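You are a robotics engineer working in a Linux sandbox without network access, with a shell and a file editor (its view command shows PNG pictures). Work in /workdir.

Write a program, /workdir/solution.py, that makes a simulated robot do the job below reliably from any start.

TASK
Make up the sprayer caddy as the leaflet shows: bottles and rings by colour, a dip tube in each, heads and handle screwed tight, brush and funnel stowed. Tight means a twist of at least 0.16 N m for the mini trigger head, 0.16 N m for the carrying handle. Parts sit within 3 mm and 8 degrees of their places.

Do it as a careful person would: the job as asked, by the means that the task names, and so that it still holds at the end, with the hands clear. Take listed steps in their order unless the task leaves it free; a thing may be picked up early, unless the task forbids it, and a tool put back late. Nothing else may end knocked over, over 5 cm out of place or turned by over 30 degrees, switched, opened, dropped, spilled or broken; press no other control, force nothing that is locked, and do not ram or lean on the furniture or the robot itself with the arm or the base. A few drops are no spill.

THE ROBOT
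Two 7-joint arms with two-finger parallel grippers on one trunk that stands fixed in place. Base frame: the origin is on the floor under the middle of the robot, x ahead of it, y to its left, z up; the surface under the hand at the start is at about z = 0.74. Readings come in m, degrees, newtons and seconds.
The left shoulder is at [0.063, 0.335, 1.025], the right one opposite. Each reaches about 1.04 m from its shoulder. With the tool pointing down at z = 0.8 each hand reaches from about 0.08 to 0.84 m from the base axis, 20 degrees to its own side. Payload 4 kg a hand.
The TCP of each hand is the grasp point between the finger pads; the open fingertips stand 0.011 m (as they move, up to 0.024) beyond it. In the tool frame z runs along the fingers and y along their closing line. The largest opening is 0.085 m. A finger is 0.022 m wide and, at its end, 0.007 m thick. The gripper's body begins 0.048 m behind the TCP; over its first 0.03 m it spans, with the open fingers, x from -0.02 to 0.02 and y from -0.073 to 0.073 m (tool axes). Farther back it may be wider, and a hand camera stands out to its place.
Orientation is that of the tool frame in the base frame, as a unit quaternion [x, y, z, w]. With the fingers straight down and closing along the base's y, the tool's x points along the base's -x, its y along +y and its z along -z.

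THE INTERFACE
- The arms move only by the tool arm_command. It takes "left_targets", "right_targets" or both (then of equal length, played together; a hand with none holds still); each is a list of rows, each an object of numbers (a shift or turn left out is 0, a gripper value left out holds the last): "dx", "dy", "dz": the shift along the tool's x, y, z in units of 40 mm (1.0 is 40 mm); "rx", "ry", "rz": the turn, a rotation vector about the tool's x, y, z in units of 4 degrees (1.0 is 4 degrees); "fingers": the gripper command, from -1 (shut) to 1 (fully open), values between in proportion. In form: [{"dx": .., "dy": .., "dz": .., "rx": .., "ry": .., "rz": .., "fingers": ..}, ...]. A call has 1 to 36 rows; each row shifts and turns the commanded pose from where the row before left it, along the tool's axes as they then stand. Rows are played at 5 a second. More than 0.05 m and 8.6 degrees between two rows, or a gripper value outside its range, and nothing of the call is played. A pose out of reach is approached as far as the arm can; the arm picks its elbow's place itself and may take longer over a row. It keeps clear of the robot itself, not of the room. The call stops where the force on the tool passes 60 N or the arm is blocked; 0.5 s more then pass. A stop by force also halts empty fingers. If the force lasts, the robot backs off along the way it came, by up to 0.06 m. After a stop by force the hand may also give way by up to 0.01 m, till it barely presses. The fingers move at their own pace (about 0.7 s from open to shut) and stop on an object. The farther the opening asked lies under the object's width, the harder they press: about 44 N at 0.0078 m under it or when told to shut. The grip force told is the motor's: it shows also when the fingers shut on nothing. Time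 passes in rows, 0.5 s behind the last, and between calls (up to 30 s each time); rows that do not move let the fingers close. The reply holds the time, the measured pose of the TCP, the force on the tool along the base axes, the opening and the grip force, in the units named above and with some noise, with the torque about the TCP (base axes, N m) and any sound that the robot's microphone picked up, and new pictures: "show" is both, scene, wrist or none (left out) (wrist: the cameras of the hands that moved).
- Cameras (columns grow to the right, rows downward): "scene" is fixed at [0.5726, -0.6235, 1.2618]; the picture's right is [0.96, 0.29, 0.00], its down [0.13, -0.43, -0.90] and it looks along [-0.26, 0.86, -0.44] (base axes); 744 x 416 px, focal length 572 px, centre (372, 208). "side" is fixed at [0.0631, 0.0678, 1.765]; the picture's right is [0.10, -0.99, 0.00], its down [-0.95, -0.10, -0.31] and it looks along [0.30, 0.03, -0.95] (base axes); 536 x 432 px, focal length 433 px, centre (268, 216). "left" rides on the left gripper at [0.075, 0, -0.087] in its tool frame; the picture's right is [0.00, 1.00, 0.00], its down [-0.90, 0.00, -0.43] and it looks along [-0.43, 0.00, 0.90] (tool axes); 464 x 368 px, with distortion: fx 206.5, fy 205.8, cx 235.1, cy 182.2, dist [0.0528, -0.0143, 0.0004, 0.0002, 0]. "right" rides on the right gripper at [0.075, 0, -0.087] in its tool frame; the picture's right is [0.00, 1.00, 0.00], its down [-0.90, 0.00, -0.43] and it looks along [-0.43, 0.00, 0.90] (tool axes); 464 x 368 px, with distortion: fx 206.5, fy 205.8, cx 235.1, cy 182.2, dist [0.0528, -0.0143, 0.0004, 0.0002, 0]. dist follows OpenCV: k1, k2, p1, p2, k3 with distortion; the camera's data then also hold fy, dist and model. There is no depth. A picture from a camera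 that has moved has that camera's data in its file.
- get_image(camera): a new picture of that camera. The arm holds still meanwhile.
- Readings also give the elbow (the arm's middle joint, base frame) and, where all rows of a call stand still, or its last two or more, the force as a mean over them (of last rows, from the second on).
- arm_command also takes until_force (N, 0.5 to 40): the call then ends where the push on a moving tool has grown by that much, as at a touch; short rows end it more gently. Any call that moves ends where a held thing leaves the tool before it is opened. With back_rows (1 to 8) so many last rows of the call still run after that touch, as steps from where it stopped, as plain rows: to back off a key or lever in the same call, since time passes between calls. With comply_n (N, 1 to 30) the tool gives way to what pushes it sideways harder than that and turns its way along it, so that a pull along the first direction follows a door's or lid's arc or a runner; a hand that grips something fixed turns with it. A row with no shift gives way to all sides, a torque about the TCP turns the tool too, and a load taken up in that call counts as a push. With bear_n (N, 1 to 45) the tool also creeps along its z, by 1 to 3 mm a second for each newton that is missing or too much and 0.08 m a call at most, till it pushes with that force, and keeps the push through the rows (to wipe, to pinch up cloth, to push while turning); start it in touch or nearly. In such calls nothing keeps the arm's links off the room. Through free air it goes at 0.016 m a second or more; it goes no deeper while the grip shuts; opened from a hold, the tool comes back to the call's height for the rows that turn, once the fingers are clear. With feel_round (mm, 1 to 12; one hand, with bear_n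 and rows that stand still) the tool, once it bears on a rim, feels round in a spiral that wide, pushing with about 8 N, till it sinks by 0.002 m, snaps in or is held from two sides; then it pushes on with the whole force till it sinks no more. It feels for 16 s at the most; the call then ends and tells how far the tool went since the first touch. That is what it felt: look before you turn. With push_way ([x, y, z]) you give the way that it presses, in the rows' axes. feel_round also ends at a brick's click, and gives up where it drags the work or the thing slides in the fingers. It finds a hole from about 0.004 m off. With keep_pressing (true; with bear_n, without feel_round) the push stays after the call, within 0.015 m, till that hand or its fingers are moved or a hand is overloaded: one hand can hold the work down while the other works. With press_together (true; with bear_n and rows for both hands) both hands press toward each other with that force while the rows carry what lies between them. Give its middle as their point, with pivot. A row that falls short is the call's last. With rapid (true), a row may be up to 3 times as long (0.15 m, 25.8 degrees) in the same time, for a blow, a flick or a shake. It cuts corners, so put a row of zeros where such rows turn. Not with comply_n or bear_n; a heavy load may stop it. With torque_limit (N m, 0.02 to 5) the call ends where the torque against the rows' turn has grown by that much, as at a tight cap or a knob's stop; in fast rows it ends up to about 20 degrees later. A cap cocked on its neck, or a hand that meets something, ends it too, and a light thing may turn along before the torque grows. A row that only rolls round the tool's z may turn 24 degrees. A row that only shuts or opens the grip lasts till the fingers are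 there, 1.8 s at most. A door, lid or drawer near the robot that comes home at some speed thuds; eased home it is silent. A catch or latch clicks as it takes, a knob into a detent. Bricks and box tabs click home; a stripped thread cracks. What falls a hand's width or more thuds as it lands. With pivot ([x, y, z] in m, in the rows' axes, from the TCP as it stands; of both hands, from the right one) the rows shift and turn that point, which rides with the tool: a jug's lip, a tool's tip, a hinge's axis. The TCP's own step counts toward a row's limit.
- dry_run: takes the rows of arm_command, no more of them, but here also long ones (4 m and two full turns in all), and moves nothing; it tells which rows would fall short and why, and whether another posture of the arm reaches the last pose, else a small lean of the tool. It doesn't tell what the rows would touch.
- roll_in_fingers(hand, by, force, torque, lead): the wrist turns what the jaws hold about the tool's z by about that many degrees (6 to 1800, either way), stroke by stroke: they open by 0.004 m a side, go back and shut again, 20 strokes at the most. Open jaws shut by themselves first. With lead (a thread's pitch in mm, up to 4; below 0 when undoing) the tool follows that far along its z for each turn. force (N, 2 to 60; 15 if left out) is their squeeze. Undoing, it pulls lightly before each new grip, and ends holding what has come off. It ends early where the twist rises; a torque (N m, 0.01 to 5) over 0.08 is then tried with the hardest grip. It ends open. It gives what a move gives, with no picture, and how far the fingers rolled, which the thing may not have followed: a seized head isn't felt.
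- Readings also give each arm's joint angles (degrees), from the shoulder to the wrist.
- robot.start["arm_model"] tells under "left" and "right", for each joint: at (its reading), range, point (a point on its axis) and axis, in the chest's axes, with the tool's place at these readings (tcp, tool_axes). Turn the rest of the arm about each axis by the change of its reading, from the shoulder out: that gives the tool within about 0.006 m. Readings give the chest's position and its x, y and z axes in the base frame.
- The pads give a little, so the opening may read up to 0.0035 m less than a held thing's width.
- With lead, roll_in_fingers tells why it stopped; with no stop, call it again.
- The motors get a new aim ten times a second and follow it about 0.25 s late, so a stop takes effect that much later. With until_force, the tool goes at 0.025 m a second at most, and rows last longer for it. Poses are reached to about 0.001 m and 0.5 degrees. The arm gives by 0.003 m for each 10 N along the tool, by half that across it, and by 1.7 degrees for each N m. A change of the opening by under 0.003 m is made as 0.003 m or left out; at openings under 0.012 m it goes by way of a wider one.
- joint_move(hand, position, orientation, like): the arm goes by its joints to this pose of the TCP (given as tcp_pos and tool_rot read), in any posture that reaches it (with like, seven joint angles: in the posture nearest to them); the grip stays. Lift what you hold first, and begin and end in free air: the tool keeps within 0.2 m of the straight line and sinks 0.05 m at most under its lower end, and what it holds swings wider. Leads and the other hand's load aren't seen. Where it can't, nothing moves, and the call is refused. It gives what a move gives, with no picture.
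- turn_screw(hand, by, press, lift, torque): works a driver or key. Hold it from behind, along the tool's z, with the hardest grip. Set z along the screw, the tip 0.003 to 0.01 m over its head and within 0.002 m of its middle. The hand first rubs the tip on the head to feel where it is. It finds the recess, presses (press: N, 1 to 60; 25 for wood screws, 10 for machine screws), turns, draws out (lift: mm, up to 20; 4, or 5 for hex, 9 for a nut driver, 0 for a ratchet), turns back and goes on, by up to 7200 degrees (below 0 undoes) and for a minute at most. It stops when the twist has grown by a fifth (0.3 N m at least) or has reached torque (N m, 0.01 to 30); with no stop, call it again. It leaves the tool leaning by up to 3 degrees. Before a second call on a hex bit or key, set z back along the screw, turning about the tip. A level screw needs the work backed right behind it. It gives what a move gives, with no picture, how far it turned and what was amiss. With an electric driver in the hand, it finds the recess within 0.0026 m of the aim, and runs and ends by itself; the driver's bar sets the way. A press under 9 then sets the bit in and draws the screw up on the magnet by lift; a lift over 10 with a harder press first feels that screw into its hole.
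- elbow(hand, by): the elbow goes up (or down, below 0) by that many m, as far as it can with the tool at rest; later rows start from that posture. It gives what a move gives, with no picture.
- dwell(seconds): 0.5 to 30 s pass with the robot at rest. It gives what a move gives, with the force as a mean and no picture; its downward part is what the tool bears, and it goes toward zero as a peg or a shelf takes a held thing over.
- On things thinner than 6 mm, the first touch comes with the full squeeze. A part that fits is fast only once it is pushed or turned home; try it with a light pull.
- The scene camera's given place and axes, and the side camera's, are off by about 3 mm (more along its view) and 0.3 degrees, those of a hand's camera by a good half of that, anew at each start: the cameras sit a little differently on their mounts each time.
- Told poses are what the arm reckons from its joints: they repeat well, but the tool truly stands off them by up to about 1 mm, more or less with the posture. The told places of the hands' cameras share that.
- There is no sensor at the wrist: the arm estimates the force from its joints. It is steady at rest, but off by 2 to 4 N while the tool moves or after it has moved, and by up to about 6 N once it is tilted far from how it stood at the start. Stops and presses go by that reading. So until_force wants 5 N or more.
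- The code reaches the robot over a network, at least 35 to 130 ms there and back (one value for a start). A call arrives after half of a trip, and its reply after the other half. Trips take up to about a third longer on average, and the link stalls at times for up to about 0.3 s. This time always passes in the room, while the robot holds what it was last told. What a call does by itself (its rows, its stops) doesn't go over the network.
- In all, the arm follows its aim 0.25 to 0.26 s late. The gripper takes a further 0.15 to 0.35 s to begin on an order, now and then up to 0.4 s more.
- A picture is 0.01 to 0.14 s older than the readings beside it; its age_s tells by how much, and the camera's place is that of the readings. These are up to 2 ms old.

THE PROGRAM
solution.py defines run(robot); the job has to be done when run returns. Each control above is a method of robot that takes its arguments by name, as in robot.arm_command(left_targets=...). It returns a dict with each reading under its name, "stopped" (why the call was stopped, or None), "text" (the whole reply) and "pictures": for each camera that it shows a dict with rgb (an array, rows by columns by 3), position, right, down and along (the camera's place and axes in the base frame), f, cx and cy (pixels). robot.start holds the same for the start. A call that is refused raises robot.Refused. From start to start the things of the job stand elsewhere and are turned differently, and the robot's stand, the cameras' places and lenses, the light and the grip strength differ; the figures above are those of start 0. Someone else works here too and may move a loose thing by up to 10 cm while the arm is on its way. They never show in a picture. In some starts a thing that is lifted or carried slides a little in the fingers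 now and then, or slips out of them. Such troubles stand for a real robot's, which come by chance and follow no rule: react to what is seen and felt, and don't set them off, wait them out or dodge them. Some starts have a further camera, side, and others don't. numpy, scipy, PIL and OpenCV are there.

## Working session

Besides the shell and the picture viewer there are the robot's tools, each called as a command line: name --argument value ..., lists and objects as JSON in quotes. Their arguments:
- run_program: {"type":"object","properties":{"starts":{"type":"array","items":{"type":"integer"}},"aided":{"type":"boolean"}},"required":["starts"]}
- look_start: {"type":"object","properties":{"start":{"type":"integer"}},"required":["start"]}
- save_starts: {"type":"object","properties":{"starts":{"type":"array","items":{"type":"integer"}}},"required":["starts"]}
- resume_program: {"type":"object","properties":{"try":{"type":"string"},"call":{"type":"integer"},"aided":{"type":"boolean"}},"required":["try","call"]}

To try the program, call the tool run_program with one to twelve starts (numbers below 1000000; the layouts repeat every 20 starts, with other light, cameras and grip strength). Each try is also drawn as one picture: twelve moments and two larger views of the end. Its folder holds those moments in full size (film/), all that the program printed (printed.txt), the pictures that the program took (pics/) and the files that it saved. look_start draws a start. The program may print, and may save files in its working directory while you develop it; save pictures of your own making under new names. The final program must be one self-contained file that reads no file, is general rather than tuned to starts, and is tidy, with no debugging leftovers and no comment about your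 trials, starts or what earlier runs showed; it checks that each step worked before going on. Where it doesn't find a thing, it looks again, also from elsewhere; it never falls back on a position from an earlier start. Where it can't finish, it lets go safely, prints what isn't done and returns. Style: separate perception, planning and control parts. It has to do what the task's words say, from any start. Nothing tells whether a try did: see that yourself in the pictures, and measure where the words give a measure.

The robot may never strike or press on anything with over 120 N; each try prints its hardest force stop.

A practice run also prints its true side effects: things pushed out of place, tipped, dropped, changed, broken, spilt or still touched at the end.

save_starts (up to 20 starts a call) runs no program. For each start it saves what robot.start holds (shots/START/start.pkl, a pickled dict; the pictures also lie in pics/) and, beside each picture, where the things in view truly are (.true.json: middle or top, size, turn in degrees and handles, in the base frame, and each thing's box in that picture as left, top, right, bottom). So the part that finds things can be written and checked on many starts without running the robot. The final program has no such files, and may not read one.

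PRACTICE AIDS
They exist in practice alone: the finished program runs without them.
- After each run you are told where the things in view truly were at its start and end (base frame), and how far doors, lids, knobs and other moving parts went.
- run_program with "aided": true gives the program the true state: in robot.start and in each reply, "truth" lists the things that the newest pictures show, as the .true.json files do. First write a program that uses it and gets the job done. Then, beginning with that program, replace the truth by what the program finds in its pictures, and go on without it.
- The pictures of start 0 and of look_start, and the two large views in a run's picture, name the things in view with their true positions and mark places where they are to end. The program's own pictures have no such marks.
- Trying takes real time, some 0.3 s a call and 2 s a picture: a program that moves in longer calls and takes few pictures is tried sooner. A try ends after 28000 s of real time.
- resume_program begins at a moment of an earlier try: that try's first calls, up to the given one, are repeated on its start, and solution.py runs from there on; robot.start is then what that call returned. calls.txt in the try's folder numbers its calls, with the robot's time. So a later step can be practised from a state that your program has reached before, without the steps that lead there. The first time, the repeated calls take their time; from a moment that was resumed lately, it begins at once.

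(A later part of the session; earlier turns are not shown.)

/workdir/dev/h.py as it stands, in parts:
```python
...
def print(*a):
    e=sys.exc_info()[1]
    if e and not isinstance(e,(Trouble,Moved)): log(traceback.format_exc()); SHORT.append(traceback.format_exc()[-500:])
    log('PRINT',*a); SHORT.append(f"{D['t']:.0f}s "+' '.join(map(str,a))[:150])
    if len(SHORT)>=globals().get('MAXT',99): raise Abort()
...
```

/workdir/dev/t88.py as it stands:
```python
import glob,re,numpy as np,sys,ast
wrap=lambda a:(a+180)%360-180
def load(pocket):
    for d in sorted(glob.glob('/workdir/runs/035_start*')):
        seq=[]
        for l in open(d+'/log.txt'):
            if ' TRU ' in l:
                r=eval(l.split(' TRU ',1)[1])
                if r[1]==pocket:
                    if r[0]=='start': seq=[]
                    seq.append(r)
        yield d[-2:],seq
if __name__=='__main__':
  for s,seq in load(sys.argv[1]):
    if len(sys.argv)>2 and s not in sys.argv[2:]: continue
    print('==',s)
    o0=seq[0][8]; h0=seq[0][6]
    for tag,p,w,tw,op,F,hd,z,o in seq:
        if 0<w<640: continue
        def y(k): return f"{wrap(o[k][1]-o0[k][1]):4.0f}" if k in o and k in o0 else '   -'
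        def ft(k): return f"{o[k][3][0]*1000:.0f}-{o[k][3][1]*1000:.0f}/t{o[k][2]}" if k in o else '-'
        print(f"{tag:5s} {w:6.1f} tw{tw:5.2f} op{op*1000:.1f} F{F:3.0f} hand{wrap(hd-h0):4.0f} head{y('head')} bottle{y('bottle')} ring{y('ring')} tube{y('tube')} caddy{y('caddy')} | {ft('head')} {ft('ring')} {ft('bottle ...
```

```bash
cd /workdir && cat > dev/t89.py <<'E'
from t88 import *
for pocket in sys.argv[1:]:
  print('=====',pocket)
  for s,seq in load(pocket):
    o0=seq[0][8]; base=np.median([r[3] for r in seq if 640<r[2]<695 and r[0]=='wind']); out=[]; last=''
    for tag,p,w,tw,op,F,hd,z,o in seq:
        if w<695 and tag!='back': continue
        b=wrap(o['bottle'][1]-o0['bottle'][1]) if 'bottle' in o and 'bottle' in o0 else 0
        t=f"[{wrap(o['tube'][1]-o0['tube'][1])-b:.0f}]" if 'tube' in o and 'tube' in o0 else ''
        if tag!=last: out.append('|'+tag); last=tag
        out.append(f"{w+b:.0f}:{(tw-base)*100:.0f}"+("'"*int(round((op-seq[0][4])/.0003)))+t)
    print(s,' '.join(out))
E
cd dev; python3 t89.py green red yellow blue
```

```text
===== green
41 |wind 700:10 710:8 713:4 715:6' 720:10' 722:42''' 726:55''''''' |back 722:24''' 721:2 719:-15 716:-20 713:-15 709:-18 705:-19 701:-19 697:-16
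42 |wind 698:1 708:10 711:2 715:-9 718:7 720:8' 723:68'''' |back 721:19' 720:-13 718:-19 716:-41 711:-36 707:-28 703:-18 699:1 695:-10
44 |wind 699:-8 708:2 712:1 716:-1 719:7 721:35' 723:50'' |back 721:-2 720:-14 717:-11 714:-9 710:-8 706:-17 702:-17 698:-16 694:-14
46 |wind 698:12 707:2 710:18 714:17 718:25 722:50'' 724:82''''''' |back 722:37'' 720:-3 719:-11 717:-19 714:-27 709:-21 705:-16 701:-8 697:-14
47 |wind 700:9 709:12 712:7 716:3 718:10 722:71'' |back 721:2 720:-4 716:-10 713:-17 709:-26 705:-18 701:-16 697:-12 693:-1
49 |wind 700:8 708:14 712:15 715:11 719:18 721:76'' |back 720:8'' 719:-18 716:-20 713:-16 709:-22 705:-10 701:8 697:2 693:-10
50 |wind 699:-1 708:11 711:5 714:17 718:11 721:69'' |back 720:-5 719:-13 716:-22 713:-28 709:-19 704:-24 700:-20 696:-21 692:-8
51 |wind 700:1 709:20 713:11 716:17 719:7 722:53' 724:92''''' |back 722:51' 721:-3 720:-4 716:-1 712:-16 708:-8 705:-25 702:-21 697:-9
57 |wind 700:-1 709:5 713:0 716:3 719:14 722:71' |back 721:-2' 720:-19 717:-15 714:-34 710:-24 706:-25 702:-14 697:-7 693:-11
59 |wind 697:15 707:17 710:26 713:28 717:27 720:60' |back 719:4 718:-7 716:-13 712:-27 708:-28 704:-18 700:-24 696:-11 692:-9
===== red
41 |wind 701:-10 710:1 715:1 719:-1 723:-1 726:-6 731:-8 735:-6 738:-3 742:1 746:10 750:8 755:22 759:10 762:-1 766:2 770:8 771:40' 772:34' 772:46''' |back 770:-6 768:-8 765:-8 761:-8 757:-11 753:-8 749:-6 745:-12 740:-8
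42 |wind 700:1 710:-2 714:3 718:-6 722:3 726:-8 730:-10 734:-8 738:18 742:6 746:-3 750:6 754:-2 758:-14 762:-20 766:-3 770:18 774:-8 784:-14 794:-2 801:20 803:46' 804:68''' |back 802:23 800:-20 797:3 792:-6 788:-18 784:-8 780:-10 776:-6 773:-22
44 |wind 700:-6 710:6 714:4 718:2 721:-6 726:-2 730:11 734:-2 738:4 742:2 746:8 750:8 754:14 758:6 762:8 766:-3 770:-6 774:-8 778:76'''' |back 776:16' 775:-5 772:-5 768:-6 764:-15 760:-11 756:-6 752:-6 748:-3
46 |wind 700:20 710:6 714:8 718:6 722:10 724:31 725:90'' |back 724:12 722:1 718:-2 714:15 710:2 706:-4 702:-12 698:-12 694:-1
47 |wind 700:8 710:8 714:21 717:6 721:-4 726:2 730:-2 732:15 732:51'' 733:30'' |back 732:-7 731:-18 727:4 723:-10 718:1 715:-18 712:-22 708:-10 703:-8
49 |wind 699:2 710:-10 714:-1 717:-5 721:-7 724:17 725:38'' 725:49'' |back 724:1 722:-11 718:-19 714:-12 710:-18 706:-9 702:-13 697:-19 694:-11
50 |wind 700:4 709:2 713:3 717:8 721:1 725:11 730:0 734:3 738:7 742:6 746:-2 749:14 753:12 754:44'' 756:80'''' |back 753:20'' 753:8 749:0 745:-15 741:-6 737:-6 733:-8 729:-10 725:-2
51 |wind 700:7 710:8 713:1 716:31 719:14 721:53' 722:51' |back 721:17 719:-8 715:-18 712:0 708:5 704:4 700:13 696:1 692:-5
57 |wind 700:3 710:1 714:-5 718:-4 722:-4 726:-3 730:-4 732:4 733:48' 734:40' |back 733:-10 730:0 726:-9 722:2 718:3 714:2 710:-4 707:-14 704:-13
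59 |wind 700:2 710:-15 714:-16 718:-11 721:-8 722:36' 723:64' |back 721:3 720:-9 718:-13 714:-2 710:-5 705:-1 701:-0 697:-11 693:-7
===== yellow
41 |wind 699:-3[1] 709:-5[0] 713:-6[0] 717:6[-1] 720:2'[-1] 723:7'[-2] 726:16'[-2] 730:10'[-2] 734:28'[-3] 738:27'''[-3] 741:40''''[-4] |back 739:10[-4] 739:-6[-4] 737:-13'[-4] 733:-7[-3] 728:-2[-2] 725:0[-2] 720:-12[-1] 716:-13[-1] 712:-18[0]
42 |wind 704:-7[-1] 713:18[-2] 717:4[-1] 720:7[-2] 724:13[-3] 728:0[-2] 731:16[-3] 734:34[-4] 738:47'[-4] |back 738:9[-4] 736:-4[-4] 733:-8[-4] 729:-6[-3] 725:-5[-2] 721:-5[-2] 717:-4[-1] 713:-10[-1] 708:-11[0]
44 |wind 699:-5[-1] 710:-6[-1] 713:-2[-2] 717:-10[-1] 720:-12[-2] 724:-4[-2] 726:11[-3] 730:20[-3] 734:32'[-4] 738:36'[-4] |back 738:-6[-4] 736:-18[-3] 733:-16[-3] 729:-18[-3] 725:-16[-2] 721:-8[-2] 716:-16[-1] 713:-8[-1] 709:-16[-1]
46 |wind 700:14[-1] 710:3[-1] 714:6[-2] 717:6[-2] 720:16[-2] 723:9[-2] 727:16[-3] 730:26[-4] 734:37[-4] 738:48[-5] 742:33''[-6] |back 742:-2[-6] 741:-13[-5] 737:-22[-4] 733:-28[-4] 729:-22[-3] 725:-14[-2] 720:3[-1] 716:5[-1] 712:7[-1]
47 |wind 699:2[0] 709:1[0] 712:-1[-1] 717:3[-1] 721:13[-2] 723:8[-2] 727:14[-3] 731:13[-3] 734:25[-4] 737:26[-3] 741:36[-4] 745:36''[-5] |back 745:-3[-5] 744:-16[-5] 740:-25[-4] 736:-18[-3] 732:-13[-3] 728:0[-2] 724:-14[-2] 720:-8[-1] 716:-10[-1]
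49 |wind 700:1[0] 710:-8[-1] 714:-6[-1] 717:-3[-1] 721:7[-1] 724:7[-1] 727:4[-2] 731:13[-3] 734:23''[-3] 738:27''[-4] 742:34''[-4] |back 742:-1[-5] 739:-20[-4] 736:-18[-3] 732:-10[-2] 728:0[-2] 725:-11[-2] 721:-1[-2] 717:-12[-1] 713:-5[-1]
50 |wind 699:6[0] 706:8[0] 710:16''[-1] 713:36''[0] 717:42'''[0] |back 716:-4[-1] 715:-16[-1] 714:-34''[-1] 710:-29''[0] 705:-28''[0] 701:-26''[0] 696:-18''[1] 692:-12''[1] 688:-8''[0]
51 |wind 700:7[-1] 710:-6[-1] 714:2[-1] 717:16[-1] 721:23[-2] 723:19[-2] 727:36[-2] 730:22[-3] 734:20[-3] 738:38[-4] 742:30[-4] 746:47'[-5] |back 746:3[-5] 744:-10[-4] 741:-22[-4] 737:-14[-3] 733:-8[-3] 729:-4[-2] 725:-11[-2] 721:-5[-1] 717:-9[-1]
57 |wind 700:-12[0] 709:-5[-1] 714:5[-1] 718:6[-2] 721:-4[-2] 724:10[-2] 726:14[-3] 730:12[-3] 734:22[-4] 738:20'[-4] 742:26'[-5] |back 742:-6[-5] 740:-24[-4] 737:-22[-4] 733:-20[-4] 729:-22[-3] 725:-18[-3] 721:-26[-2] 717:-16[-2] 713:-12[-1]
59 |wind 700:-2[0] 707:18[0] 710:32'[-1] 714:44'[-1] 718:54'[-1] |back 717:2[-1] 716:-12[-1] 714:-30[-1] 710:-32[0] 705:-18[0] 702:-11[0] 697:4[0] 693:6[0] 689:2[0]
===== blue
41 |wind 700:-1[-3] 710:-9[-3] 712:18'[-4] 714:38'''[-3] 718:47''''[-4] |hard 722:50''''''''[-4] 726:57''''''''''[-4] 730:64''''''''''''''[-4] 734:46'''''''''''''''''[-5] 738:42''''''''''''''''''''''[-5] 742:49''''''''''''''''''''''''''[-5] 746:50'''''''''''''''''''''''''''[-5] |back 744:11''''''''''''''''''''''''''[-5] 740:0'''''''''''''''''''''''[-5] 738:-13''''''''''''''''''''[-5] 732:5'''''''''''''''''[-4] 730:-9'''''''''''''''''[-4] 727:-12'''''''''''''''''[-5] 723:-12'''''''''''''''''''[-4] 719:-7'''''''''''''''''''[-4] 714:-12'''''''''''''''''''[-5]
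42 |wind 700:-6[0] 708:12[0] 710:12[-1] 714:42'[-1] 717:64'[0] |hard 720:57'''[-1] 724:80'''[-1] 728:80''''[-2] |back 726:10'[-2] 726:-2[-2] 725:-32[-2] 721:-60[-2] 717:-54'[-1] 713:-48'[-1] 709:-26[-1] 705:-20[-1] 701:6[-1]
44 |wind 700:8[0] 706:22[0] 710:29[-1] 714:48'[-1] 718:60'[-1] |hard 721:64''[-2] 724:70''[-1] 728:82''[-1] 732:98'''''[-2] |back 730:20'[-2] 729:2[-3] 728:-20[-2] 725:-58'[-1] 721:-55'[-1] 717:-51'[-1] 713:-42'[-1] 708:-22'[-1] 705:-16'[-1]
46 |wind 698:-1[0] 709:10[0] 713:4[-1] 716:-6[-1] 720:6[-1] 723:0[-1] 726:4[-2] 731:16''[-3] 734:27''[-3] 738:15''[-4] 741:25''[-4] 745:23''[-4] 749:34''''[-5] |hard 753:39''''[-6] 757:43''''[-7] 760:55'''''[-7] 764:54'''''[-8] 768:63''''''''[-9] 772:72'''''''''[-10] 775:78'''''''''''[-10] |back 772:24'''''''[-10] 768:21''[-10] 767:-1[-10] 766:-11[-10] 764:-35''[-10] 761:-43''[-9] 757:-51''[-8] 753:-51''[-7] 749:-32''[-6]
47 |wind 700:14[0] 710:-1[-1] 714:6[-1] 718:11[-2] 721:1[-2] 724:14[-2] 727:18[-2] 731:26[-3] 735:20[-4] 739:25[-4] 742:34''[-5] 746:42''[-5] |hard 750:46''[-6] 754:50''[-7] 757:54''[-7] 760:68''[-9] 762:70''[-9] 765:74''[-9] 766:64''[-10] |back 764:12''[-10] 764:-12[-10] 762:-20[-9] 761:-30[-9] 759:-26[-8] 757:-38''[-8] 755:-38''[-8] 752:-46''[-6] 748:-52''[-6]
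49 |wind 699:5[1] 708:2[0] 713:4[0] 717:16[-1] 720:8[-1] 724:12[-2] 726:22[-2] 729:26''[-2] 733:29''[-2] |hard 737:40''[-3] 740:52''[-4] 744:64'''[-5] 748:70'''[-6] 752:74''''[-7] |back 750:8''[-7] 749:-22[-7] 748:-42[-7] 747:-38''[-6] 744:-48''[-5] 743:-45''[-5] 739:-48''[-4] 735:-30''[-3] 730:-18''[-2]
50 |wind 700:1[1] 706:6[1] 710:38[0] 714:48''[0] |hard 717:72'''[-1] 721:60'''[-1] 724:66''''[0] 728:60'''''''[0] 732:76'''''''''''[-1] 736:62''''''''''''''''[-1] 742:58''''''''''''''''''''[-2] |back 740:10''''''''''''''''''[-1] 738:2''''''''''''''''''[-1] 737:-12''''''''''''''''''[-1] 733:-22''''''''''''''''''[-1] 729:-4'''''''''''''''''''[-1] 725:-15'''''''''''''''''''[-1] 720:-18'''''''''''''''''''[-1] 716:-2''''''''''''''''''[-1] 712:-12''''''''''''''''''[-1]
51 |wind 700:-6[0] 710:16[-1] 714:12[-1] 717:21[-1] 721:14[-1] 725:3[-3] 727:13[-2] 730:21[-3] 735:18[-4] 738:24[-4] 742:14[-5] 746:26[-5] 750:44'[-6] 753:55'[-6] |hard 757:64'''[-7] 760:82'''''[-8] |back 758:12[-8] 758:-24[-8] 756:-21[-7] 753:-34[-7] 750:-30[-6] 746:-31[-6] 742:-14[-5] 738:-8[-5] 734:-24[-4]
57 |wind 700:2[-1] 710:4[-1] 714:8[-2] 718:4[-3] 721:9[-2] 724:24[-3] 727:20[-3] 730:30'[-4] 734:26'[-4] 738:36'[-5] |hard 742:46'''[-6] 746:57''''[-7] 750:50''''[-7] 754:57''''[-8] 758:60''''[-9] 760:60''''[-9] 764:77'''''[-10] |back 761:12'[-10] 760:-4[-10] 760:-16[-10] 758:-22[-9] 756:-38'[-9] 752:-29'[-8] 748:-23'[-8] 744:-20'[-7] 740:-32'[-6]
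59 |wind 700:2[0] 710:0[-1] 713:3[0] 717:2[-1] 720:14[-1] 724:8[-2] 727:8[-2] 731:6[-3] 735:13[-3] 738:24'[-4] 742:25'[-4] |hard 746:52'[-6] 749:71'[-6] 754:41'''[-7] 757:60'''[-7] 761:45'''[-8] 764:62''''[-9] 768:75''''[-10] |back 766:17'[-10] 766:-4[-10] 765:-18[-10] 762:-38'[-10] 758:-43'[-9] 754:-27'[-8] 749:-32'[-7] 745:-33'[-6] 741:-31'[-5]
```

```bash
cd /workdir && python3 - <<'E'
import json,glob,collections
c=collections.Counter()
for f in glob.glob('shots/*/pics/*.true.json'):
    for t in json.load(open(f))['things']:
        if 'head' in t['name'] and t.get('tilt',9)<3: c[(tuple(t['size']),tuple(t['foot_top_z']),t['centre'][2],t['tilt'])]+=1
print(c.most_common(8))
c=collections.Counter()
for f in glob.glob('shots/*/pics/*.true.json'):
    for t in json.load(open(f))['things']: c[(t['name'],tuple(t['size']))]+=1
print(c.most_common(30))
E
grep -h " TRU " runs/035_start42/log.txt | grep -c "'head'"; grep -h " TRU " runs/035_start*/log.txt | grep "'head'" | tail -3 | cut -c1-600
```

```text
[]
[(('dip tube', (0.02, 0.02, 0.098)), 640), (('sprayer caddy', (0.176, 0.176, 0.05)), 160), (('blue square bottle', (0.042, 0.042, 0.101)), 160), (('blue neck ring', (0.033, 0.033, 0.009)), 160), (('red square bottle', (0.042, 0.042, 0.101)), 160), (('red neck ring', (0.033, 0.033, 0.009)), 160), (('yellow square bottle', (0.042, 0.042, 0.101)), 160), (('yellow neck ring', (0.033, 0.033, 0.009)), 160), (('green square bottle', (0.042, 0.042, 0.101)), 160), (('green neck ring', (0.033, 0.033, 0.009)), 160), (('neck brush', (0.015, 0.015, 0.1)), 160), (('mini funnel', (0.044, 0.042, 0.064)), 160), (('mini trigger head', (0.05, 0.027, 0.046)), 160)]
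25
1093s c749 u84 TRU ('back', 'blue', 746.1, -0.3, 0.0184, 19.5, -119.6, 0.885, {'caddy': ([0.524, 0.195, 0.765], -92.0, 0, [0.74, 0.79]), 'bottle': ([0.575, 0.243, 0.796], 1.0, 0, [0.746, 0.847]), 'ring': ([0.575, 0.244, 0.828], 55.0, 0, [0.824, 0.833]), 'tube': ([0.575, 0.243, 0.812], 130.0, 0, [0.763, 0.861]), 'head': ([0.58, 0.252, 0.858], -121.0, 0, [0.835, 0.881])})
1094s c751 u84 TRU ('back', 'blue', 742.0, -0.31, 0.0184, 17.1, -115.6, 0.885, {'caddy': ([0.524, 0.195, 0.765], -92.0, 0, [0.74, 0.79]), 'bottle': ([0.575, 0.243, 0.796], 1.0, 0, [0.746, 0.847]), 'ring': ([0.575, 0.244, 0.828], 55.0, 0, [0.824, 0.833]), 'tube': ([0.575, 0.243, 0.812], 131.0, 0, [0.763, 0.861]), 'head': ([0.58, 0.252, 0.858], -117.0, 0, [0.835, 0.881])})
1096s c753 u84 TRU ('back', 'blue', 738.0, -0.29, 0.0184, 16.9, -111.5, 0.8851, {'caddy': ([0.524, 0.195, 0.765], -92.0, 0, [0.74, 0.79]), 'bottle': ([0.575, 0.243, 0.796], 1.0, 0, [0.746, 0.847]), 'ring': ([0.575, 0.244, 0.828], 55.0, 0, [0.824, 0.833]), 'tube': ([0.575, 0.243, 0.812], 132.0, 0, [0.763, 0.861]), 'head': ([0.579, 0.253, 0.858], -113.0, 0, [0.835, 0.881])})
```

```bash
cd /workdir/dev && cat > t90.py <<'E'
from t88 import *
for pocket in ('green','red','yellow','blue'):
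  for s,seq in load(pocket):
    if not any('head' in r[8] for r in seq): continue
    o0=seq[0][8]
    print(pocket,s,' '.join(f"{r[2]:.0f}:{r[8]['head'][3][0]*1000-800:.0f}/{r[8]['head'][0][2]*1000-800:.0f}/{r[8]['head'][3][1]*1000-800:.0f}:b{r[8]['bottle'][3][0]*1000-700:.0f}:t{r[8]['head'][2]}:s{wrap(r[8]['head'][1]-r[6]):.0f}" for r in seq if 'head' in r[8] and r[0]!='back'))
E
python3 t90.py | cut -c1-700
```

```text
green 42 0:41/65/89:b45:t2:s180 250:39/62/86:b46:t1:s179 330:38/62/85:b46:t1:s179 509:37/60/83:b46:t1:s0 660:36/59/82:b46:t1:s180 670:35/59/82:b45:t0:s-180 674:35/59/82:b46:t0:s180 684:35/59/82:b45:t1:s-0 694:35/58/82:b45:t1:s-0 698:35/58/82:b45:t1:s0 708:35/58/82:b45:t1:s0 712:35/58/82:b45:t1:s1 716:35/58/82:b45:t1:s1 720:35/58/82:b45:t1:s1 723:35/58/82:b45:t1:s0 727:35/58/82:b45:t1:s4
green 46 0:41/65/88:b45:t1:s-180 250:39/62/85:b46:t0:s-179 340:38/62/85:b46:t1:s-179 520:37/60/83:b46:t0:s-0 660:36/59/82:b46:t0:s-179 670:36/59/82:b46:t0:s-179 680:35/58/82:b46:t0:s180 690:35/58/82:b45:t1:s1 700:35/59/82:b45:t1:s0 710:35/58/82:b45:t1:s1 713:35/58/82:b45:t1:s0 718:35/58/82:b45:t1:s0 721:35/58/81:b45:t1:s0 725:35/58/81:b45:t0:s2 728:35/58/81:b45:t0:s4
green 50 0:41/64/88:b46:t0:s180 250:39/62/86:b46:t1:s-180 320:39/62/85:b46:t0:s180 500:37/60/83:b46:t1:s0 660:36/59/82:b46:t1:s-180 670:35/59/82:b45:t1:s180 679:35/58/82:b45:t0:s0 689:35/58/82:b45:t0:s-0 699:35/58/82:b45:t0:s-0 709:35/58/81:b46:t0:s1 713:35/58/82:b45:t1:s1 717:35/58/82:b45:t1:s1 721:35/58/81:b45:t0:s1 724:35/58/81:b45:t0:s2
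green 51 0:41/65/88:b45:t1:s-180 250:39/62/86:b46:t0:s180 320:39/62/85:b46:t0:s-180 500:37/60/83:b46:t0:s-0 660:36/59/82:b46:t0:s-180 670:36/59/82:b46:t0:s-180 680:35/59/82:b45:t1:s-0 690:35/59/82:b45:t1:s1 700:35/58/82:b45:t1:s-0 710:35/58/82:b45:t1:s-0 714:35/58/82:b45:t1:s-0 718:35/58/82:b45:t1:s1 722:35/58/82:b45:t1:s1 725:35/58/82:b45:t1:s1 728:35/58/82:b45:t1:s4
yellow 41 0:41/65/88:b46:t1:s-180 250:39/62/86:b46:t1:s180 330:38/62/85:b46:t1:s180 510:36/60/84:b45:t2:s0 660:36/59/83:b45:t1:s-180 670:36/59/83:b45:t1:s-180 680:35/59/83:b45:t1:s-180 690:36/59/82:b46:t1:s0 700:35/59/82:b46:t1:s0 710:35/59/82:b46:t0:s0 714:35/59/82:b46:t1:s0 718:35/58/82:b46:t0:s0 722:35/59/82:b46:t1:s1 726:35/59/82:b46:t1:s1 730:35/59/82:b46:t1:s1 734:35/58/82:b46:t1:s1 738:35/58/82:b46:t1:s2 742:35/58/82:b46:t1:s2 745:35/58/82:b46:t1:s2
yellow 47 0:41/65/88:b46:t1:s-180 240:40/63/86:b46:t0:s-180 420:38/61/84:b46:t0:s0 610:36/59/83:b46:t0:s-180 660:36/59/82:b46:t0:s0 670:36/59/82:b46:t0:s0 680:36/59/82:b46:t0:s0 690:36/59/82:b46:t0:s0 700:35/59/82:b46:t0:s0 710:35/58/82:b46:t0:s0 714:35/59/82:b46:t0:s-0 718:35/58/82:b46:t0:s0 722:35/58/82:b46:t0:s-0 725:35/58/81:b46:t0:s-0 729:35/58/82:b46:t0:s-0 733:35/58/82:b46:t0:s-0 738:35/58/82:b46:t1:s-0 741:35/58/82:b46:t1:s0 745:35/58/82:b46:t1:s0 749:35/58/82:b46:t1:s0
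blue 44 0:42/65/88:b46:t0:s-0 250:39/62/86:b46:t0:s-0 320:39/62/85:b46:t0:s-0 490:37/60/83:b46:t0:s-180 660:36/59/82:b46:t0:s1 670:36/59/82:b46:t0:s-179 680:36/59/82:b46:t0:s180 690:35/59/82:b46:t0:s-179 700:35/59/82:b46:t0:s-180 710:35/59/82:b46:t0:s-180 713:35/58/82:b46:t0:s-179 717:35/59/82:b46:t0:s-179 721:35/59/82:b46:t0:s-179 724:35/59/82:b46:t0:s-179 728:35/58/82:b46:t0:s-178 732:35/58/82:b46:t0:s-177 736:35/58/82:b46:t0:s-176
blue 49 0:42/65/89:b46:t2:s-180 250:39/63/86:b46:t1:s-180 300:39/62/86:b46:t1:s-180 470:37/61/84:b46:t2:s0 660:36/60/83:b46:t1:s-180 670:36/59/82:b46:t1:s0 679:36/59/82:b46:t1:s0 690:35/59/82:b46:t1:s0 700:35/59/82:b46:t1:s0 710:35/59/82:b46:t1:s0 714:35/59/82:b46:t1:s0 718:35/59/82:b46:t1:s0 722:35/59/82:b46:t1:s0 726:35/59/82:b46:t1:s0 729:35/59/82:b46:t1:s1 733:35/59/82:b46:t1:s1 737:35/59/82:b46:t1:s1 741:35/59/82:b46:t1:s2 744:35/58/82:b46:t1:s1 748:35/58/82:b46:t1:s1 752:35/58/82:b46:t1:s2 756:35/58/82:b46:t1:s3
blue 57 0:42/65/88:b46:t0:s-180 250:39/62/86:b46:t0:s180 279:39/62/85:b46:t0:s-180 459:38/61/84:b46:t0:s0 639:36/59/82:b46:t0:s-180 660:36/59/82:b46:t0:s0 670:36/59/82:b46:t0:s0 680:36/59/82:b46:t0:s-0 690:36/59/82:b46:t0:s-0 700:35/59/82:b46:t0:s-0 710:35/59/82:b46:t0:s0 714:35/59/82:b46:t0:s1 718:35/58/82:b46:t0:s1 722:35/58/82:b46:t0:s1 726:35/58/82:b46:t0:s1 730:35/58/82:b46:t0:s1 734:35/58/82:b46:t0:s0 738:35/58/82:b46:t1:s0 741:35/58/82:b46:t1:s1 745:35/58/82:b46:t1:s1 749:35/58/82:b46:t1:s2 753:35/58/82:b46:t1:s2 757:35/58/82:b46:t1:s3 760:35/58/82:b46:t1:s2 764:35/58/82:b46:t1:s4 768:35/58/82:b46:t1:s5
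blue 59 0:41/65/88:b45:t0:s-179 250:39/62/85:b46:t0:s-180 299:39/62/85:b46:t1:s-180 469:37/61/84:b46:t0:s0 649:36/59/82:b46:t0:s-180 660:36/59/82:b46:t0:s-0 670:35/59/82:b45:t1:s0 680:35/59/82:b45:t1:s0 690:35/58/82:b45:t0:s0 700:35/59/82:b46:t0:s-0 710:35/58/82:b46:t0:s0 714:35/58/81:b46:t0:s-0 718:35/58/81:b46:t0:s1 722:35/58/81:b46:t0:s0 726:35/58/81:b46:t0:s1 730:35/58/81:b46:t0:s1 734:35/58/81:b46:t0:s1 738:35/58/81:b46:t0:s0 741:35/58/81:b46:t0:s0 746:35/58/81:b46:t0:s1 749:35/58/81:b46:t0:s1 753:35/58/81:b46:t0:s2 757:35/58/81:b46:t0:s2 761:35/58/81:b46:t0:s2 765:35/58/81:b46:t0:s2 768:35/58/81:b46:t0:s2 772:35/58/81:b46:t0:s4
```

```bash
cd /workdir && sed -n 1,330p src/c3_scene.py
```

```text
# ======================================================================================
# Perception: what is on the table, kept up to date
# ======================================================================================

FIXED = ("unseen", "neighbours", "leaflet")
PERCHES = dict(tube=10 * MM, brush=8 * MM, funnel=8 * MM, head=11 * MM)      # heights in the rack or on a peg
SURE = (0.7, 0.4, 0.25), (0.3, 0.8, 0.5)      # how well (mm, degrees) the pose in the hand of a part that stood is known
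UNSURE = (1.2, 0.4, 1.0), (0.7, 3.0, 1.5)     # and that of one that lay, was handed over or has slid


@dataclass
class Bench:
    """The limits of the table top."""
    wall: float             # the y of the wall on the left
    edge: float = None      # the x of the near edge, if that has been seen

    @property
    def bears_from(self):
        """The x from which on the table is sure to be there."""
        return self.edge or 0.33

    @property
    def corners(self):
        return [self.edge or 0.21, -0.32], [0.92, self.wall]


@dataclass
class Hold:
    """What is known of a part's pose in the hand from the way it was taken."""
    pose: np.ndarray
    spread: tuple
    tolerance: float = 3.0      # pixels by which the part may be off in the next picture without having slid
    taps: int = 0               # tries at the slot's mouth that have missed with this hold
    LEAST_SUPPORT = 0.42


def upright(T, height):
    return pose([*T[:2, 3], height], swing(T[:3, 2], Z) @ T[:3, :3])


def is_at(T, seat, tolerance):
    return gap(T, seat) < tolerance and angle_between(T[:3, 2], Z) < 7


def settle(thing):
    """Puts a thing back on what it rests on, so that errors of height and tilt do not add up from fit to fit."""
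    floors = [TABLE + height for height in (0, PERCHES.get(thing.kind, 0)) if abs(thing.pose[2, 3] - TABLE - height) < 4 * MM]
    if floors and angle_between(thing.pose[:3, 2], Z) < 4 and thing.kind != "funnel":
        thing.pose = upright(thing.pose, floors[0])
    else:
        thing.pose = shifted(thing.pose, max(0, TABLE - carry(thing.pose, thing.shape.corners)[:, 2].min()) * Z)
    return thing


class Scene:
    """The things that are known, and how far the caddy has been made up."""

    def __init__(self, bench):
        self.bench = bench
        self.things = [make("unseen", pose([0, 0, TABLE]))]
        self.last_seen = []     # things that are no longer where they were
        self.slots = [Slot(kind, pocket) for kind in FITS for pocket in (POCKETS if kind in ("bottle", *ON_BOTTLE) else [None])]

    def one(self, kind):
        return next((thing for thing in self.things if thing.kind == kind), None)

    def others(self, *things):
        return [thing for thing in self.things if thing not in things]

    def load(self, hand):
        return next((thing for thing in self.things if thing.hand == hand), None)

    @property
    def seated(self):
        return [slot.part for slot in self.slots if slot.part]

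    @property
    def resting(self):
        return [thing for thing in self.things if not thing.hand]

    def loose(self, kind, colour=None):
        return [thing for thing in self.others(*self.seated) if (thing.kind, thing.colour) == (kind, colour)]

    def slot(self, kind, pocket):
        return next(slot for slot in self.slots if (slot.kind, slot.pocket) == (kind, pocket))

    def stack(self, slot):
        """The parts in the slot's pocket."""
        return [other.part for other in self.slots if other.pocket == slot.pocket and other.part]

    def area(self, centre=(0.5, 0.1), reach=1.0):
        """The corners of the part of the table that lies round a point."""
        return np.clip(np.array(centre)[:2] + [[-reach], [reach]], *self.bench.corners)

    def tiles(self):
        """Nine areas that cover the table between them."""
        low, high = self.area()
        return [self.area(low + (high - low) * share, 0.16) for share in itertools.product((1 / 6, 1 / 2, 5 / 6), repeat=2)]

    def seat(self, slot):
        """The pose of a part that has just been set into the slot."""
        return self.one("caddy").pose @ pose([*slot.spot, slot.height], turn(Z, slot.fit.heading))

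    def berth(self, slot):
        """The pose of the slot's part after the turns that it has been given."""
        return self.seat(slot) @ pose(-slot.sunk * Z, turn(Z, slot.spin))

    def reseat(self):
        """Lets the parts in the caddy follow it."""
        for slot in self.slots:
            if slot.part:
                slot.part.pose = self.berth(slot)

    def made_up(self, place):
        """The caddy together with what has been put in, as one thing."""
        parts = [(slot.kind, slot.colour, (*slot.spot, slot.height - slot.sunk), slot.fit.heading + slot.spin)
                 for slot in self.slots if slot.part]
        return Thing("caddy", made_up_shape(tuple(parts)), place)

    def put_in(self, slot, part, place):
        slot.part, part.hand = part, None
        slot.spin = heading((invert(self.seat(slot)) @ place)[:3, 0])
        if slot.kind == "bottle":
            slot.spin -= wrap(slot.spin, 90)
        self.reseat()

    def lose(self, thing):
        """Forgets a thing's place; the parts in the caddy go with it."""
        self.things = self.others(thing, *self.seated * (thing.kind == "caddy"))
        self.last_seen.append(thing)

    def vacate(self, slot, for_sure=False):
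        """Notes that the slot's part is not where it was put."""
        self.lose(slot.part)
        slot.part, slot.done, slot.tried = None, False, not for_sure

    def add(self, thing):
        """Takes in a thing that has been found. One that has dropped into a slot of its kind stays there."""
        self.things.append(settle(make(thing.kind, thing.pose, thing.colour)))
        if thing.kind == "caddy":
            self.things += self.seated
            self.reseat()
        elif thing.kind == "rack" and not self.one("neighbours"):
            self.things.append(make("neighbours", thing.pose))
        for slot in self.tried_slots(thing):
            if is_at(thing.pose, self.berth(slot), 7 * MM if slot.fit.thread else 4 * MM):
                self.put_in(slot, self.things[-1], thing.pose)

    def tried_slots(self, thing):
        """The empty slots into which a thing may have dropped."""
        return [slot for slot in self.slots
                if slot.tried and not slot.part and (slot.kind, slot.colour) == (thing.kind, thing.colour) and self.one("caddy")]

    def usual_places(self, kind):
        rack = self.one("rack")
        places = np.array([rack.pose @ pose(np.array(place) * MM) for place in RACK_PLACES.get(kind, []) if rack])
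        return places[is_vacant(make(kind, np.eye(4)), places, self.things)] if len(places) else []

    def find(self, views, kind, colour=None, area=None, fallen=False):
        """Searches the views for one more thing of a kind, and adds it if the sighting that is returned is credible.

        A fallen thing may have come to rest on others, at any angle, or in one of its own slots.
        """
        thing = self.made_up(np.eye(4)) if kind == "caddy" else make(kind, np.eye(4), colour)
        guesses, floors = list(self.usual_places(kind)), [TABLE + 4 * MM * (kind == "head")]
        if fallen:
            floors += [TABLE + height for height in (0.035, 0.06, 0.085, 0.11)]
            guesses += [self.berth(slot) @ spin for slot in self.tried_slots(thing)
                        for spin in (spins(0) if slot.fit.thread else [np.eye(4)])]
        for place in self.usual_places(kind) if kind != "funnel" else ():
            sighting = examine(Evidence(views, self.things), thing.at(place), (3, 3, 0.7), 0.01)
            if sighting.credible:
                break
        else:
            sighting = search(views, self.things, thing, self.area() if area is None else area, floors, guesses, fallen)
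        if sighting.credible:
            self.add(sighting.thing)
        return sighting

    def recheck(self, thing, views, near):
        """Tells whether a resting thing may still be there. Good views of it, or a clear shift, correct its pose."""
        if thing.kind == "caddy":
            self.reseat()
        evidence = Evidence(views, self.others(thing))
        trusted = near and (stands(thing) or len(views) > 1)
        sighting = examine(evidence, thing.at(thing.pose), *freedom(thing))
        in_sight = sighting.in_sight or sighting.edges > 100
        if in_sight and (sighting.support < 0.62 or (trusted and thing.kind == "head")):
            sighting = polish(evidence, sighting, *freedom(thing), tries=2 * (sighting.support < 0.62))
        if len(views) > 1:
            latest = judge(evidence.only(views[-1:]), sighting.thing)
            if latest.in_sight and latest.support < 0.3:        # it has been moved since the earlier views
                return self.recheck(thing, views[-1:], near)
        has_shifted = np.linalg.norm((sighting.thing.centre - thing.centre)[:2]) > 5 * MM
        if sighting.credible and (trusted or has_shifted):
            thing.pose = sighting.thing.pose
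            settle(thing)
            self.reseat()
        return sighting.credible or not in_sight or (sighting.support > 0.44 and not has_shifted)

    def review(self, views, focus, reach=0.05):
        """Fits the things round a point anew and glances at the others; those that have gone are lost and returned."""
        gone = []
        for thing in self.others(*self.seated):
            if thing.hand or thing.kind in FIXED:
                continue
            near = thing.shape.distance(carry(invert(thing.pose), [focus]))[0] <= reach
            if not near:
                if len(views) > 1 or thing.kind in ("tube", "brush") or not views[0].covers(*views[0].project(thing.centre), 10):
                    continue
                match, seen = Evidence(views, self.others(thing)).match(thing, thing.pose[None])
                if seen[0] < 0.4 or match[0] > -0.25:
                    continue
            if not self.recheck(thing, views, near):
                gone.append(thing)
        for thing in gone:
            self.lose(thing)
        return gone

    def follow_caddy(self, slot, views, axis_point):
        """Catches up with the turn that the caddy may have made along with the slot's tight thread."""
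        caddy = self.one("caddy")
        self.reseat()
        whole, evidence = self.made_up(caddy.pose), Evidence(views, self.others(caddy, *self.seated))
        best = max((examine(evidence, whole.at(turned(caddy.pose, Z, -angle, axis_point)), *freedom(caddy))
                    for angle in range(0, 26, 5)), key=lambda sighting: sighting.support)
        if best.support > 0.45:
            caddy.pose = settle(best.thing).pose
            self.put_in(slot, slot.part, slot.part.pose)

    def measure_load(self, part, view, hold):
        """Fits a held part in its hand. It is near the pose in which it was taken, unless it has slid since."""
        evidence = Evidence([view], self.others(part))
        down = np.abs(view.tools[part.hand][2, :3]) * [1, 0, 1]
        pinch = pinch_point(view.openings[part.hand])

        def refit(T, shift=(2, 0.5, 2), tilt=(0.7, 3, 1), blurs=FINE):
            return examine(evidence, part.at(T, part.hand), shift, tilt, pinch, blurs)

        best = examine(evidence, part.at(hold.pose, part.hand), *hold.spread, blurs=FINE)
        slid = refit(part.pose, np.hypot(0.5, 4 * down), (0.7, 10, 1), MEDIUM)
        if best.support < 0.6 or view.shift(part, (slid if slid.quality > best.quality + 0.04 else best).thing) > hold.tolerance:
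            starts = np.array([shifted(turned(part.pose, Y, angle, pinch), 4.5 * MM * way)
                               for angle in range(-72, 73, 4) for way in (0 * X, X, -X, Z, -Z, 2.2 * down)])
            rough = [refit(T, blurs=(2.5, 1.2)) for T in starts[np.argsort(-evidence.match(part, starts)[0])[:70]]]
            starts = [option.thing.pose for option in sorted(rough, key=lambda option: -option.weight)]
            slid = max([slid] + [refit(T) for T in distinct(part, starts, 2.5 * MM, 5)],
                       key=lambda option: option.weight - 0.06 * best.edges * ramp(view.shift(part, option.thing), 2.5, 5))
            shift = view.shift(part, slid.thing)
            if shift > hold.tolerance and slid.weight > best.weight + best.edges * np.interp(shift, [2.5, 5], [-0.02, 0.06]):
                best, hold.pose, hold.spread = slid, slid.thing.pose, UNSURE
        if best.support > Hold.LEAST_SUPPORT:
            part.pose, hold.tolerance = best.thing.pose, 1.6
        return best

    def shows_end(self, part, view):
        """Whether the other things leave the view of a held part's leading end free."""
        ring = box((-4 * MM, 4 * MM), (-4 * MM, 4 * MM), [0])
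        return not view.hidden(carry(view.placed(part), ring), self.others(part)).any()

    def register(self, view):
        """Corrects a fixed camera's view so that it shows the caddy where the hands have found it; False if it does not show it."""
        caddy = self.one("caddy")
        whole, evidence = self.made_up(caddy.pose), Evidence([view], self.others(caddy, *self.seated))
        steps = np.arange(-24, 25, 3) * MM
        starts = np.array([shifted(caddy.pose, offset) for offset in box(steps, steps, [0]) @ view.pose[:3, :3].T])
        sighting = examine(evidence, whole.at(starts[np.argmax(evidence.match(whole, starts)[0])]), 4, 0.3, blurs=FINE)
        view.pose = caddy.pose @ invert(sighting.thing.pose) @ view.pose
        return sighting.support > 0.55

    def cross_check(self, part, own, across, hold):
        """Fits a held part once more, with a view from across the table: its own hand's camera is a poor judge of depth."""
        evidence, pinch = Evidence([own, across], self.others(part)), pinch_point(own.openings[part.hand])
        found = examine(evidence, part.at(part.pose, part.hand), (4, 0.5, 4), (0.7, 5, 1), pinch).thing
        if judge(evidence.only([across]), found).support > 0.6:
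            if difference(part, part.pose, found.pose) > 2 * MM:
                hold.pose, hold.spread = found.pose, UNSURE
            part.pose = found.pose

    def measure_offered(self, part, views, own):
        """Fits a held part as the other hand's camera sees it, and returns that sighting.

        That camera looks at a head's top and cannot tell its height, so there the holding hand's own view has a say.
        """
        is_head = part.kind == "head"
        evidence, spread = Evidence(views + [own] * is_head, self.others(part)), (3, min(6, np.degrees(0.004 / part.shape.radius)))
        sighting = examine(evidence, part.at(part.pose, part.hand), *spread, blurs=COARSE)
        sighting = polish(evidence, sighting, *spread, tries=2 + 5 * (sighting.support < 0.65))
        return examine(evidence.only(views), sighting.thing, 0.7, 1, blurs=FINE) if is_head else sighting

    def aim(self, slot, views):
        """The slot's seat as the views show it. A bottle has play in its pocket, and so has the tube in the bottle."""
        self.reseat()
        seat = self.seat(slot)
        if slot.kind in ON_BOTTLE:
            stack = self.stack(slot)
            unknowns = [Unknown(part, (1.0, 1.0, 0.7), (0.01, 0.01, 1.5)) for part in stack]
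            fit_edges(unknowns, views, self.things, blurs=FINE)
            shares = [dict(bottle=1.0, ring=0.5, tube=2.0)[part.kind] for part in stack]
            seat[:2, 3] = np.average([part.pose[:2, 3] for part in stack], axis=0, weights=shares)
            self.reseat()
        return seat

    def has_risen(self, slot, view, rise):
        """Whether the view shows the ring under a slot so much higher than it should sit."""
        ring, evidence = self.slot("ring", slot.pocket).part, Evidence([view], self.others(*self.resting))
        low, high = (evidence.match(ring, shifted(ring.pose, height * Z)[None])[0][0] for height in (0, rise))
        return high > low

    def inspect(self, slot, views):
        """Tells whether the slot's part is seen where it belongs. Of a screwed part, it also measures the spin."""
        self.reseat()
        part, evidence = slot.part, Evidence(views, self.others(slot.part))
        spread = (1.5, 1.5, 2), (1.5, 1.5, 8 if slot.fit.thread else 2)
        sighting = examine(evidence, part.at(part.pose), *spread)
        if slot.fit.thread and sighting.support < 0.55:
            sighting = max((examine(evidence, part.at(part.pose @ spin), *spread) for spin in spins(0)), key=lambda s: s.support)
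        found = sighting.thing.pose
        if slot.fit.thread and sighting.credible:
            slot.spin = heading((invert(self.seat(slot)) @ found)[:3, 0])
            self.reseat()
        return sighting.support > 0.45 and is_at(found, part.pose, 4 * MM)
```

```bash
cd /workdir/dev && cat > t91.py <<'E'
from t88 import *
for pocket in ('red','yellow','blue'):
  for s,seq in load(pocket):
    w=[r for r in seq if r[0] in('wind','start')]; end=w[-1][2]
    def off(rs):
        rs=[r for r in rs if 'ring' in r[8] and 'bottle' in r[8]]
        return np.mean([np.array(r[8]['ring'][0])-r[8]['bottle'][0] for r in rs],axis=0)[:2].__mul__(1000).round(1) if rs else None
    def offt(rs):
        rs=[r for r in rs if 'ring' in r[8] and 'tube' in r[8]]
        return np.mean([np.array(r[8]['ring'][0])-r[8]['tube'][0] for r in rs],axis=0)[:2].__mul__(1000).round(1) if rs else None
    o=w[0][8]
    print(pocket,s,f'{end:.0f}',off([r for r in w if r[2]<685]),off([r for r in seq if r[2]>=685]),offt([r for r in seq if r[2]>=685]),'ring-bottle yaw',wrap(o['ring'][1]-o['bottle'][1]),(o['ring'][1]-o['bottle'][1])%30,(o['ring'][1]-o['bottle'][1])%22.5,'head-ring',(w[0][6]-o['ring'][1])%30,'bottle-caddy',wrap(o['bottle'][1]-o['caddy'][1]))
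E
python3 t91.py
```

```text
red 41 787 [ 0.3 -0.4] [-0.4  0.1] None ring-bottle yaw 179.0 29.0 21.5 head-ring 1.7000000000000028 bottle-caddy 0.0
red 42 811 [ 0.6 -0.4] [ 0.1 -0.9] None ring-bottle yaw -34.0 26.0 11.0 head-ring 4.400000000000006 bottle-caddy 90.0
red 44 782 [ 0.9 -0.9] [ 1.  -0.9] None ring-bottle yaw 144.0 24.0 9.0 head-ring 7.700000000000003 bottle-caddy 90.0
red 46 729 [-0.6 -0.9] [-0.4  0. ] None ring-bottle yaw 155.0 5.0 20.0 head-ring 25.0 bottle-caddy -180.0
red 47 741 [0.8 0. ] [0.9 0. ] None ring-bottle yaw -93.0 27.0 19.5 head-ring 3.700000000000003 bottle-caddy -180.0
red 49 733 [0.3 0.3] [0.2 0.1] None ring-bottle yaw -79.0 11.0 11.0 head-ring 18.900000000000006 bottle-caddy -90.0
red 50 760 [ 0.7 -0.4] [ 1.  -0.4] None ring-bottle yaw 46.0 16.0 1.0 head-ring 14.099999999999994 bottle-caddy -180.0
red 51 729 [0. 0.] [ 0.2 -0.4] None ring-bottle yaw -76.0 14.0 14.0 head-ring 15.300000000000011 bottle-caddy 0.0
red 57 741 [0.9 0. ] [0.9 0.8] None ring-bottle yaw 179.0 29.0 21.5 head-ring 0.9000000000000057 bottle-caddy 90.0
red 59 729 [ 0.1 -0.3] [0.1 0. ] None ring-bottle yaw -167.0 13.0 13.0 head-ring 16.299999999999997 bottle-caddy 0.0
yellow 41 745 [1.4 0. ] [0.9 0. ] [ 0.2 -0.3] ring-bottle yaw -178.0 2.0 2.0 head-ring 28.0 bottle-caddy -89.0
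yellow 42 741 [0.3 0.1] [ 0.2 -0.3] [-0.4 -0.3] ring-bottle yaw -82.0 8.0 8.0 head-ring 21.899999999999977 bottle-caddy 0.0
yellow 44 741 [1.1 0. ] [ 1.  -0.1] [0.3 0. ] ring-bottle yaw 16.0 16.0 16.0 head-ring 15.300000000000011 bottle-caddy -180.0
yellow 46 745 [1.1 0. ] [0.9 0.7] [0.1 0. ] ring-bottle yaw -8.0 22.0 14.5 head-ring 8.299999999999997 bottle-caddy -180.0
yellow 47 749 [ 0.  -1.1] [-0.1 -1.3] [-0.1 -0.6] ring-bottle yaw 91.0 1.0 1.0 head-ring 28.700000000000003 bottle-caddy 90.0
yellow 49 745 [ 1.  -0.6] [ 1.  -0.6] [0.6 0.1] ring-bottle yaw -58.0 2.0 9.5 head-ring 28.30000000000001 bottle-caddy 90.0
yellow 50 721 [0.6 0.4] [0.9 0.7] [0.  0.7] ring-bottle yaw -179.0 1.0 1.0 head-ring 28.900000000000006 bottle-caddy -90.0
yellow 51 749 [-1.   0.1] [-0.9  0. ] [-0.8 -0. ] ring-bottle yaw -35.0 25.0 10.0 head-ring 4.699999999999989 bottle-caddy 0.0
yellow 57 745 [0.4 0. ] [0.5 0.3] [ 0.4 -0.2] ring-bottle yaw -19.0 11.0 3.5 head-ring 19.0 bottle-caddy -90.0
yellow 59 721 [1.  0.3] [0.9 0.1] [0.1 0. ] ring-bottle yaw -172.0 8.0 8.0 head-ring 21.799999999999997 bottle-caddy 0.0
blue 41 721 [0.6 0.1] [0.3 0.6] [0.6 0.7] ring-bottle yaw -99.0 21.0 13.5 head-ring 9.700000000000003 bottle-caddy -90.0
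blue 42 721 [0.3 0.9] [0.1 0.9] [-0.3  0.2] ring-bottle yaw 151.0 1.0 16.0 head-ring 29.099999999999994 bottle-caddy -180.0
blue 44 721 [0. 0.] [0.5 0. ] [0.5 0. ] ring-bottle yaw 0.0 0.0 0.0 head-ring 0.20000000000000284 bottle-caddy 90.0
blue 46 753 [ 0.3 -0.7] [ 0.6 -0.9] [ 0.4 -0.8] ring-bottle yaw 137.0 17.0 2.0 head-ring 12.599999999999994 bottle-caddy -180.0
blue 47 749 [-0.6 -0.1] [-0.2 -0.1] [-0.2  0.8] ring-bottle yaw 131.0 11.0 18.5 head-ring 19.0 bottle-caddy -90.0
blue 49 737 [0.3 0. ] [0.6 0.1] [0.6 0.5] ring-bottle yaw -104.0 16.0 8.5 head-ring 14.800000000000011 bottle-caddy 91.0
blue 50 717 [0.9 0. ] [0.4 0.7] [0.2 0.6] ring-bottle yaw -120.0 0.0 15.0 head-ring 0.5 bottle-caddy -180.0
blue 51 757 [-0.4  0.6] [0.  0.2] [0.1 0.5] ring-bottle yaw -144.0 6.0 13.5 head-ring 24.0 bottle-caddy 90.0
blue 57 741 [ 0.9 -0.3] [ 0.8 -0.1] [ 0.5 -0.9] ring-bottle yaw 177.0 27.0 19.5 head-ring 2.9000000000000057 bottle-caddy 90.0
blue 59 746 [0.1 0.8] [0.2 1. ] [0.5 0.7] ring-bottle yaw 54.0 24.0 9.0 head-ring 5.400000000000006 bottle-caddy 90.0
```

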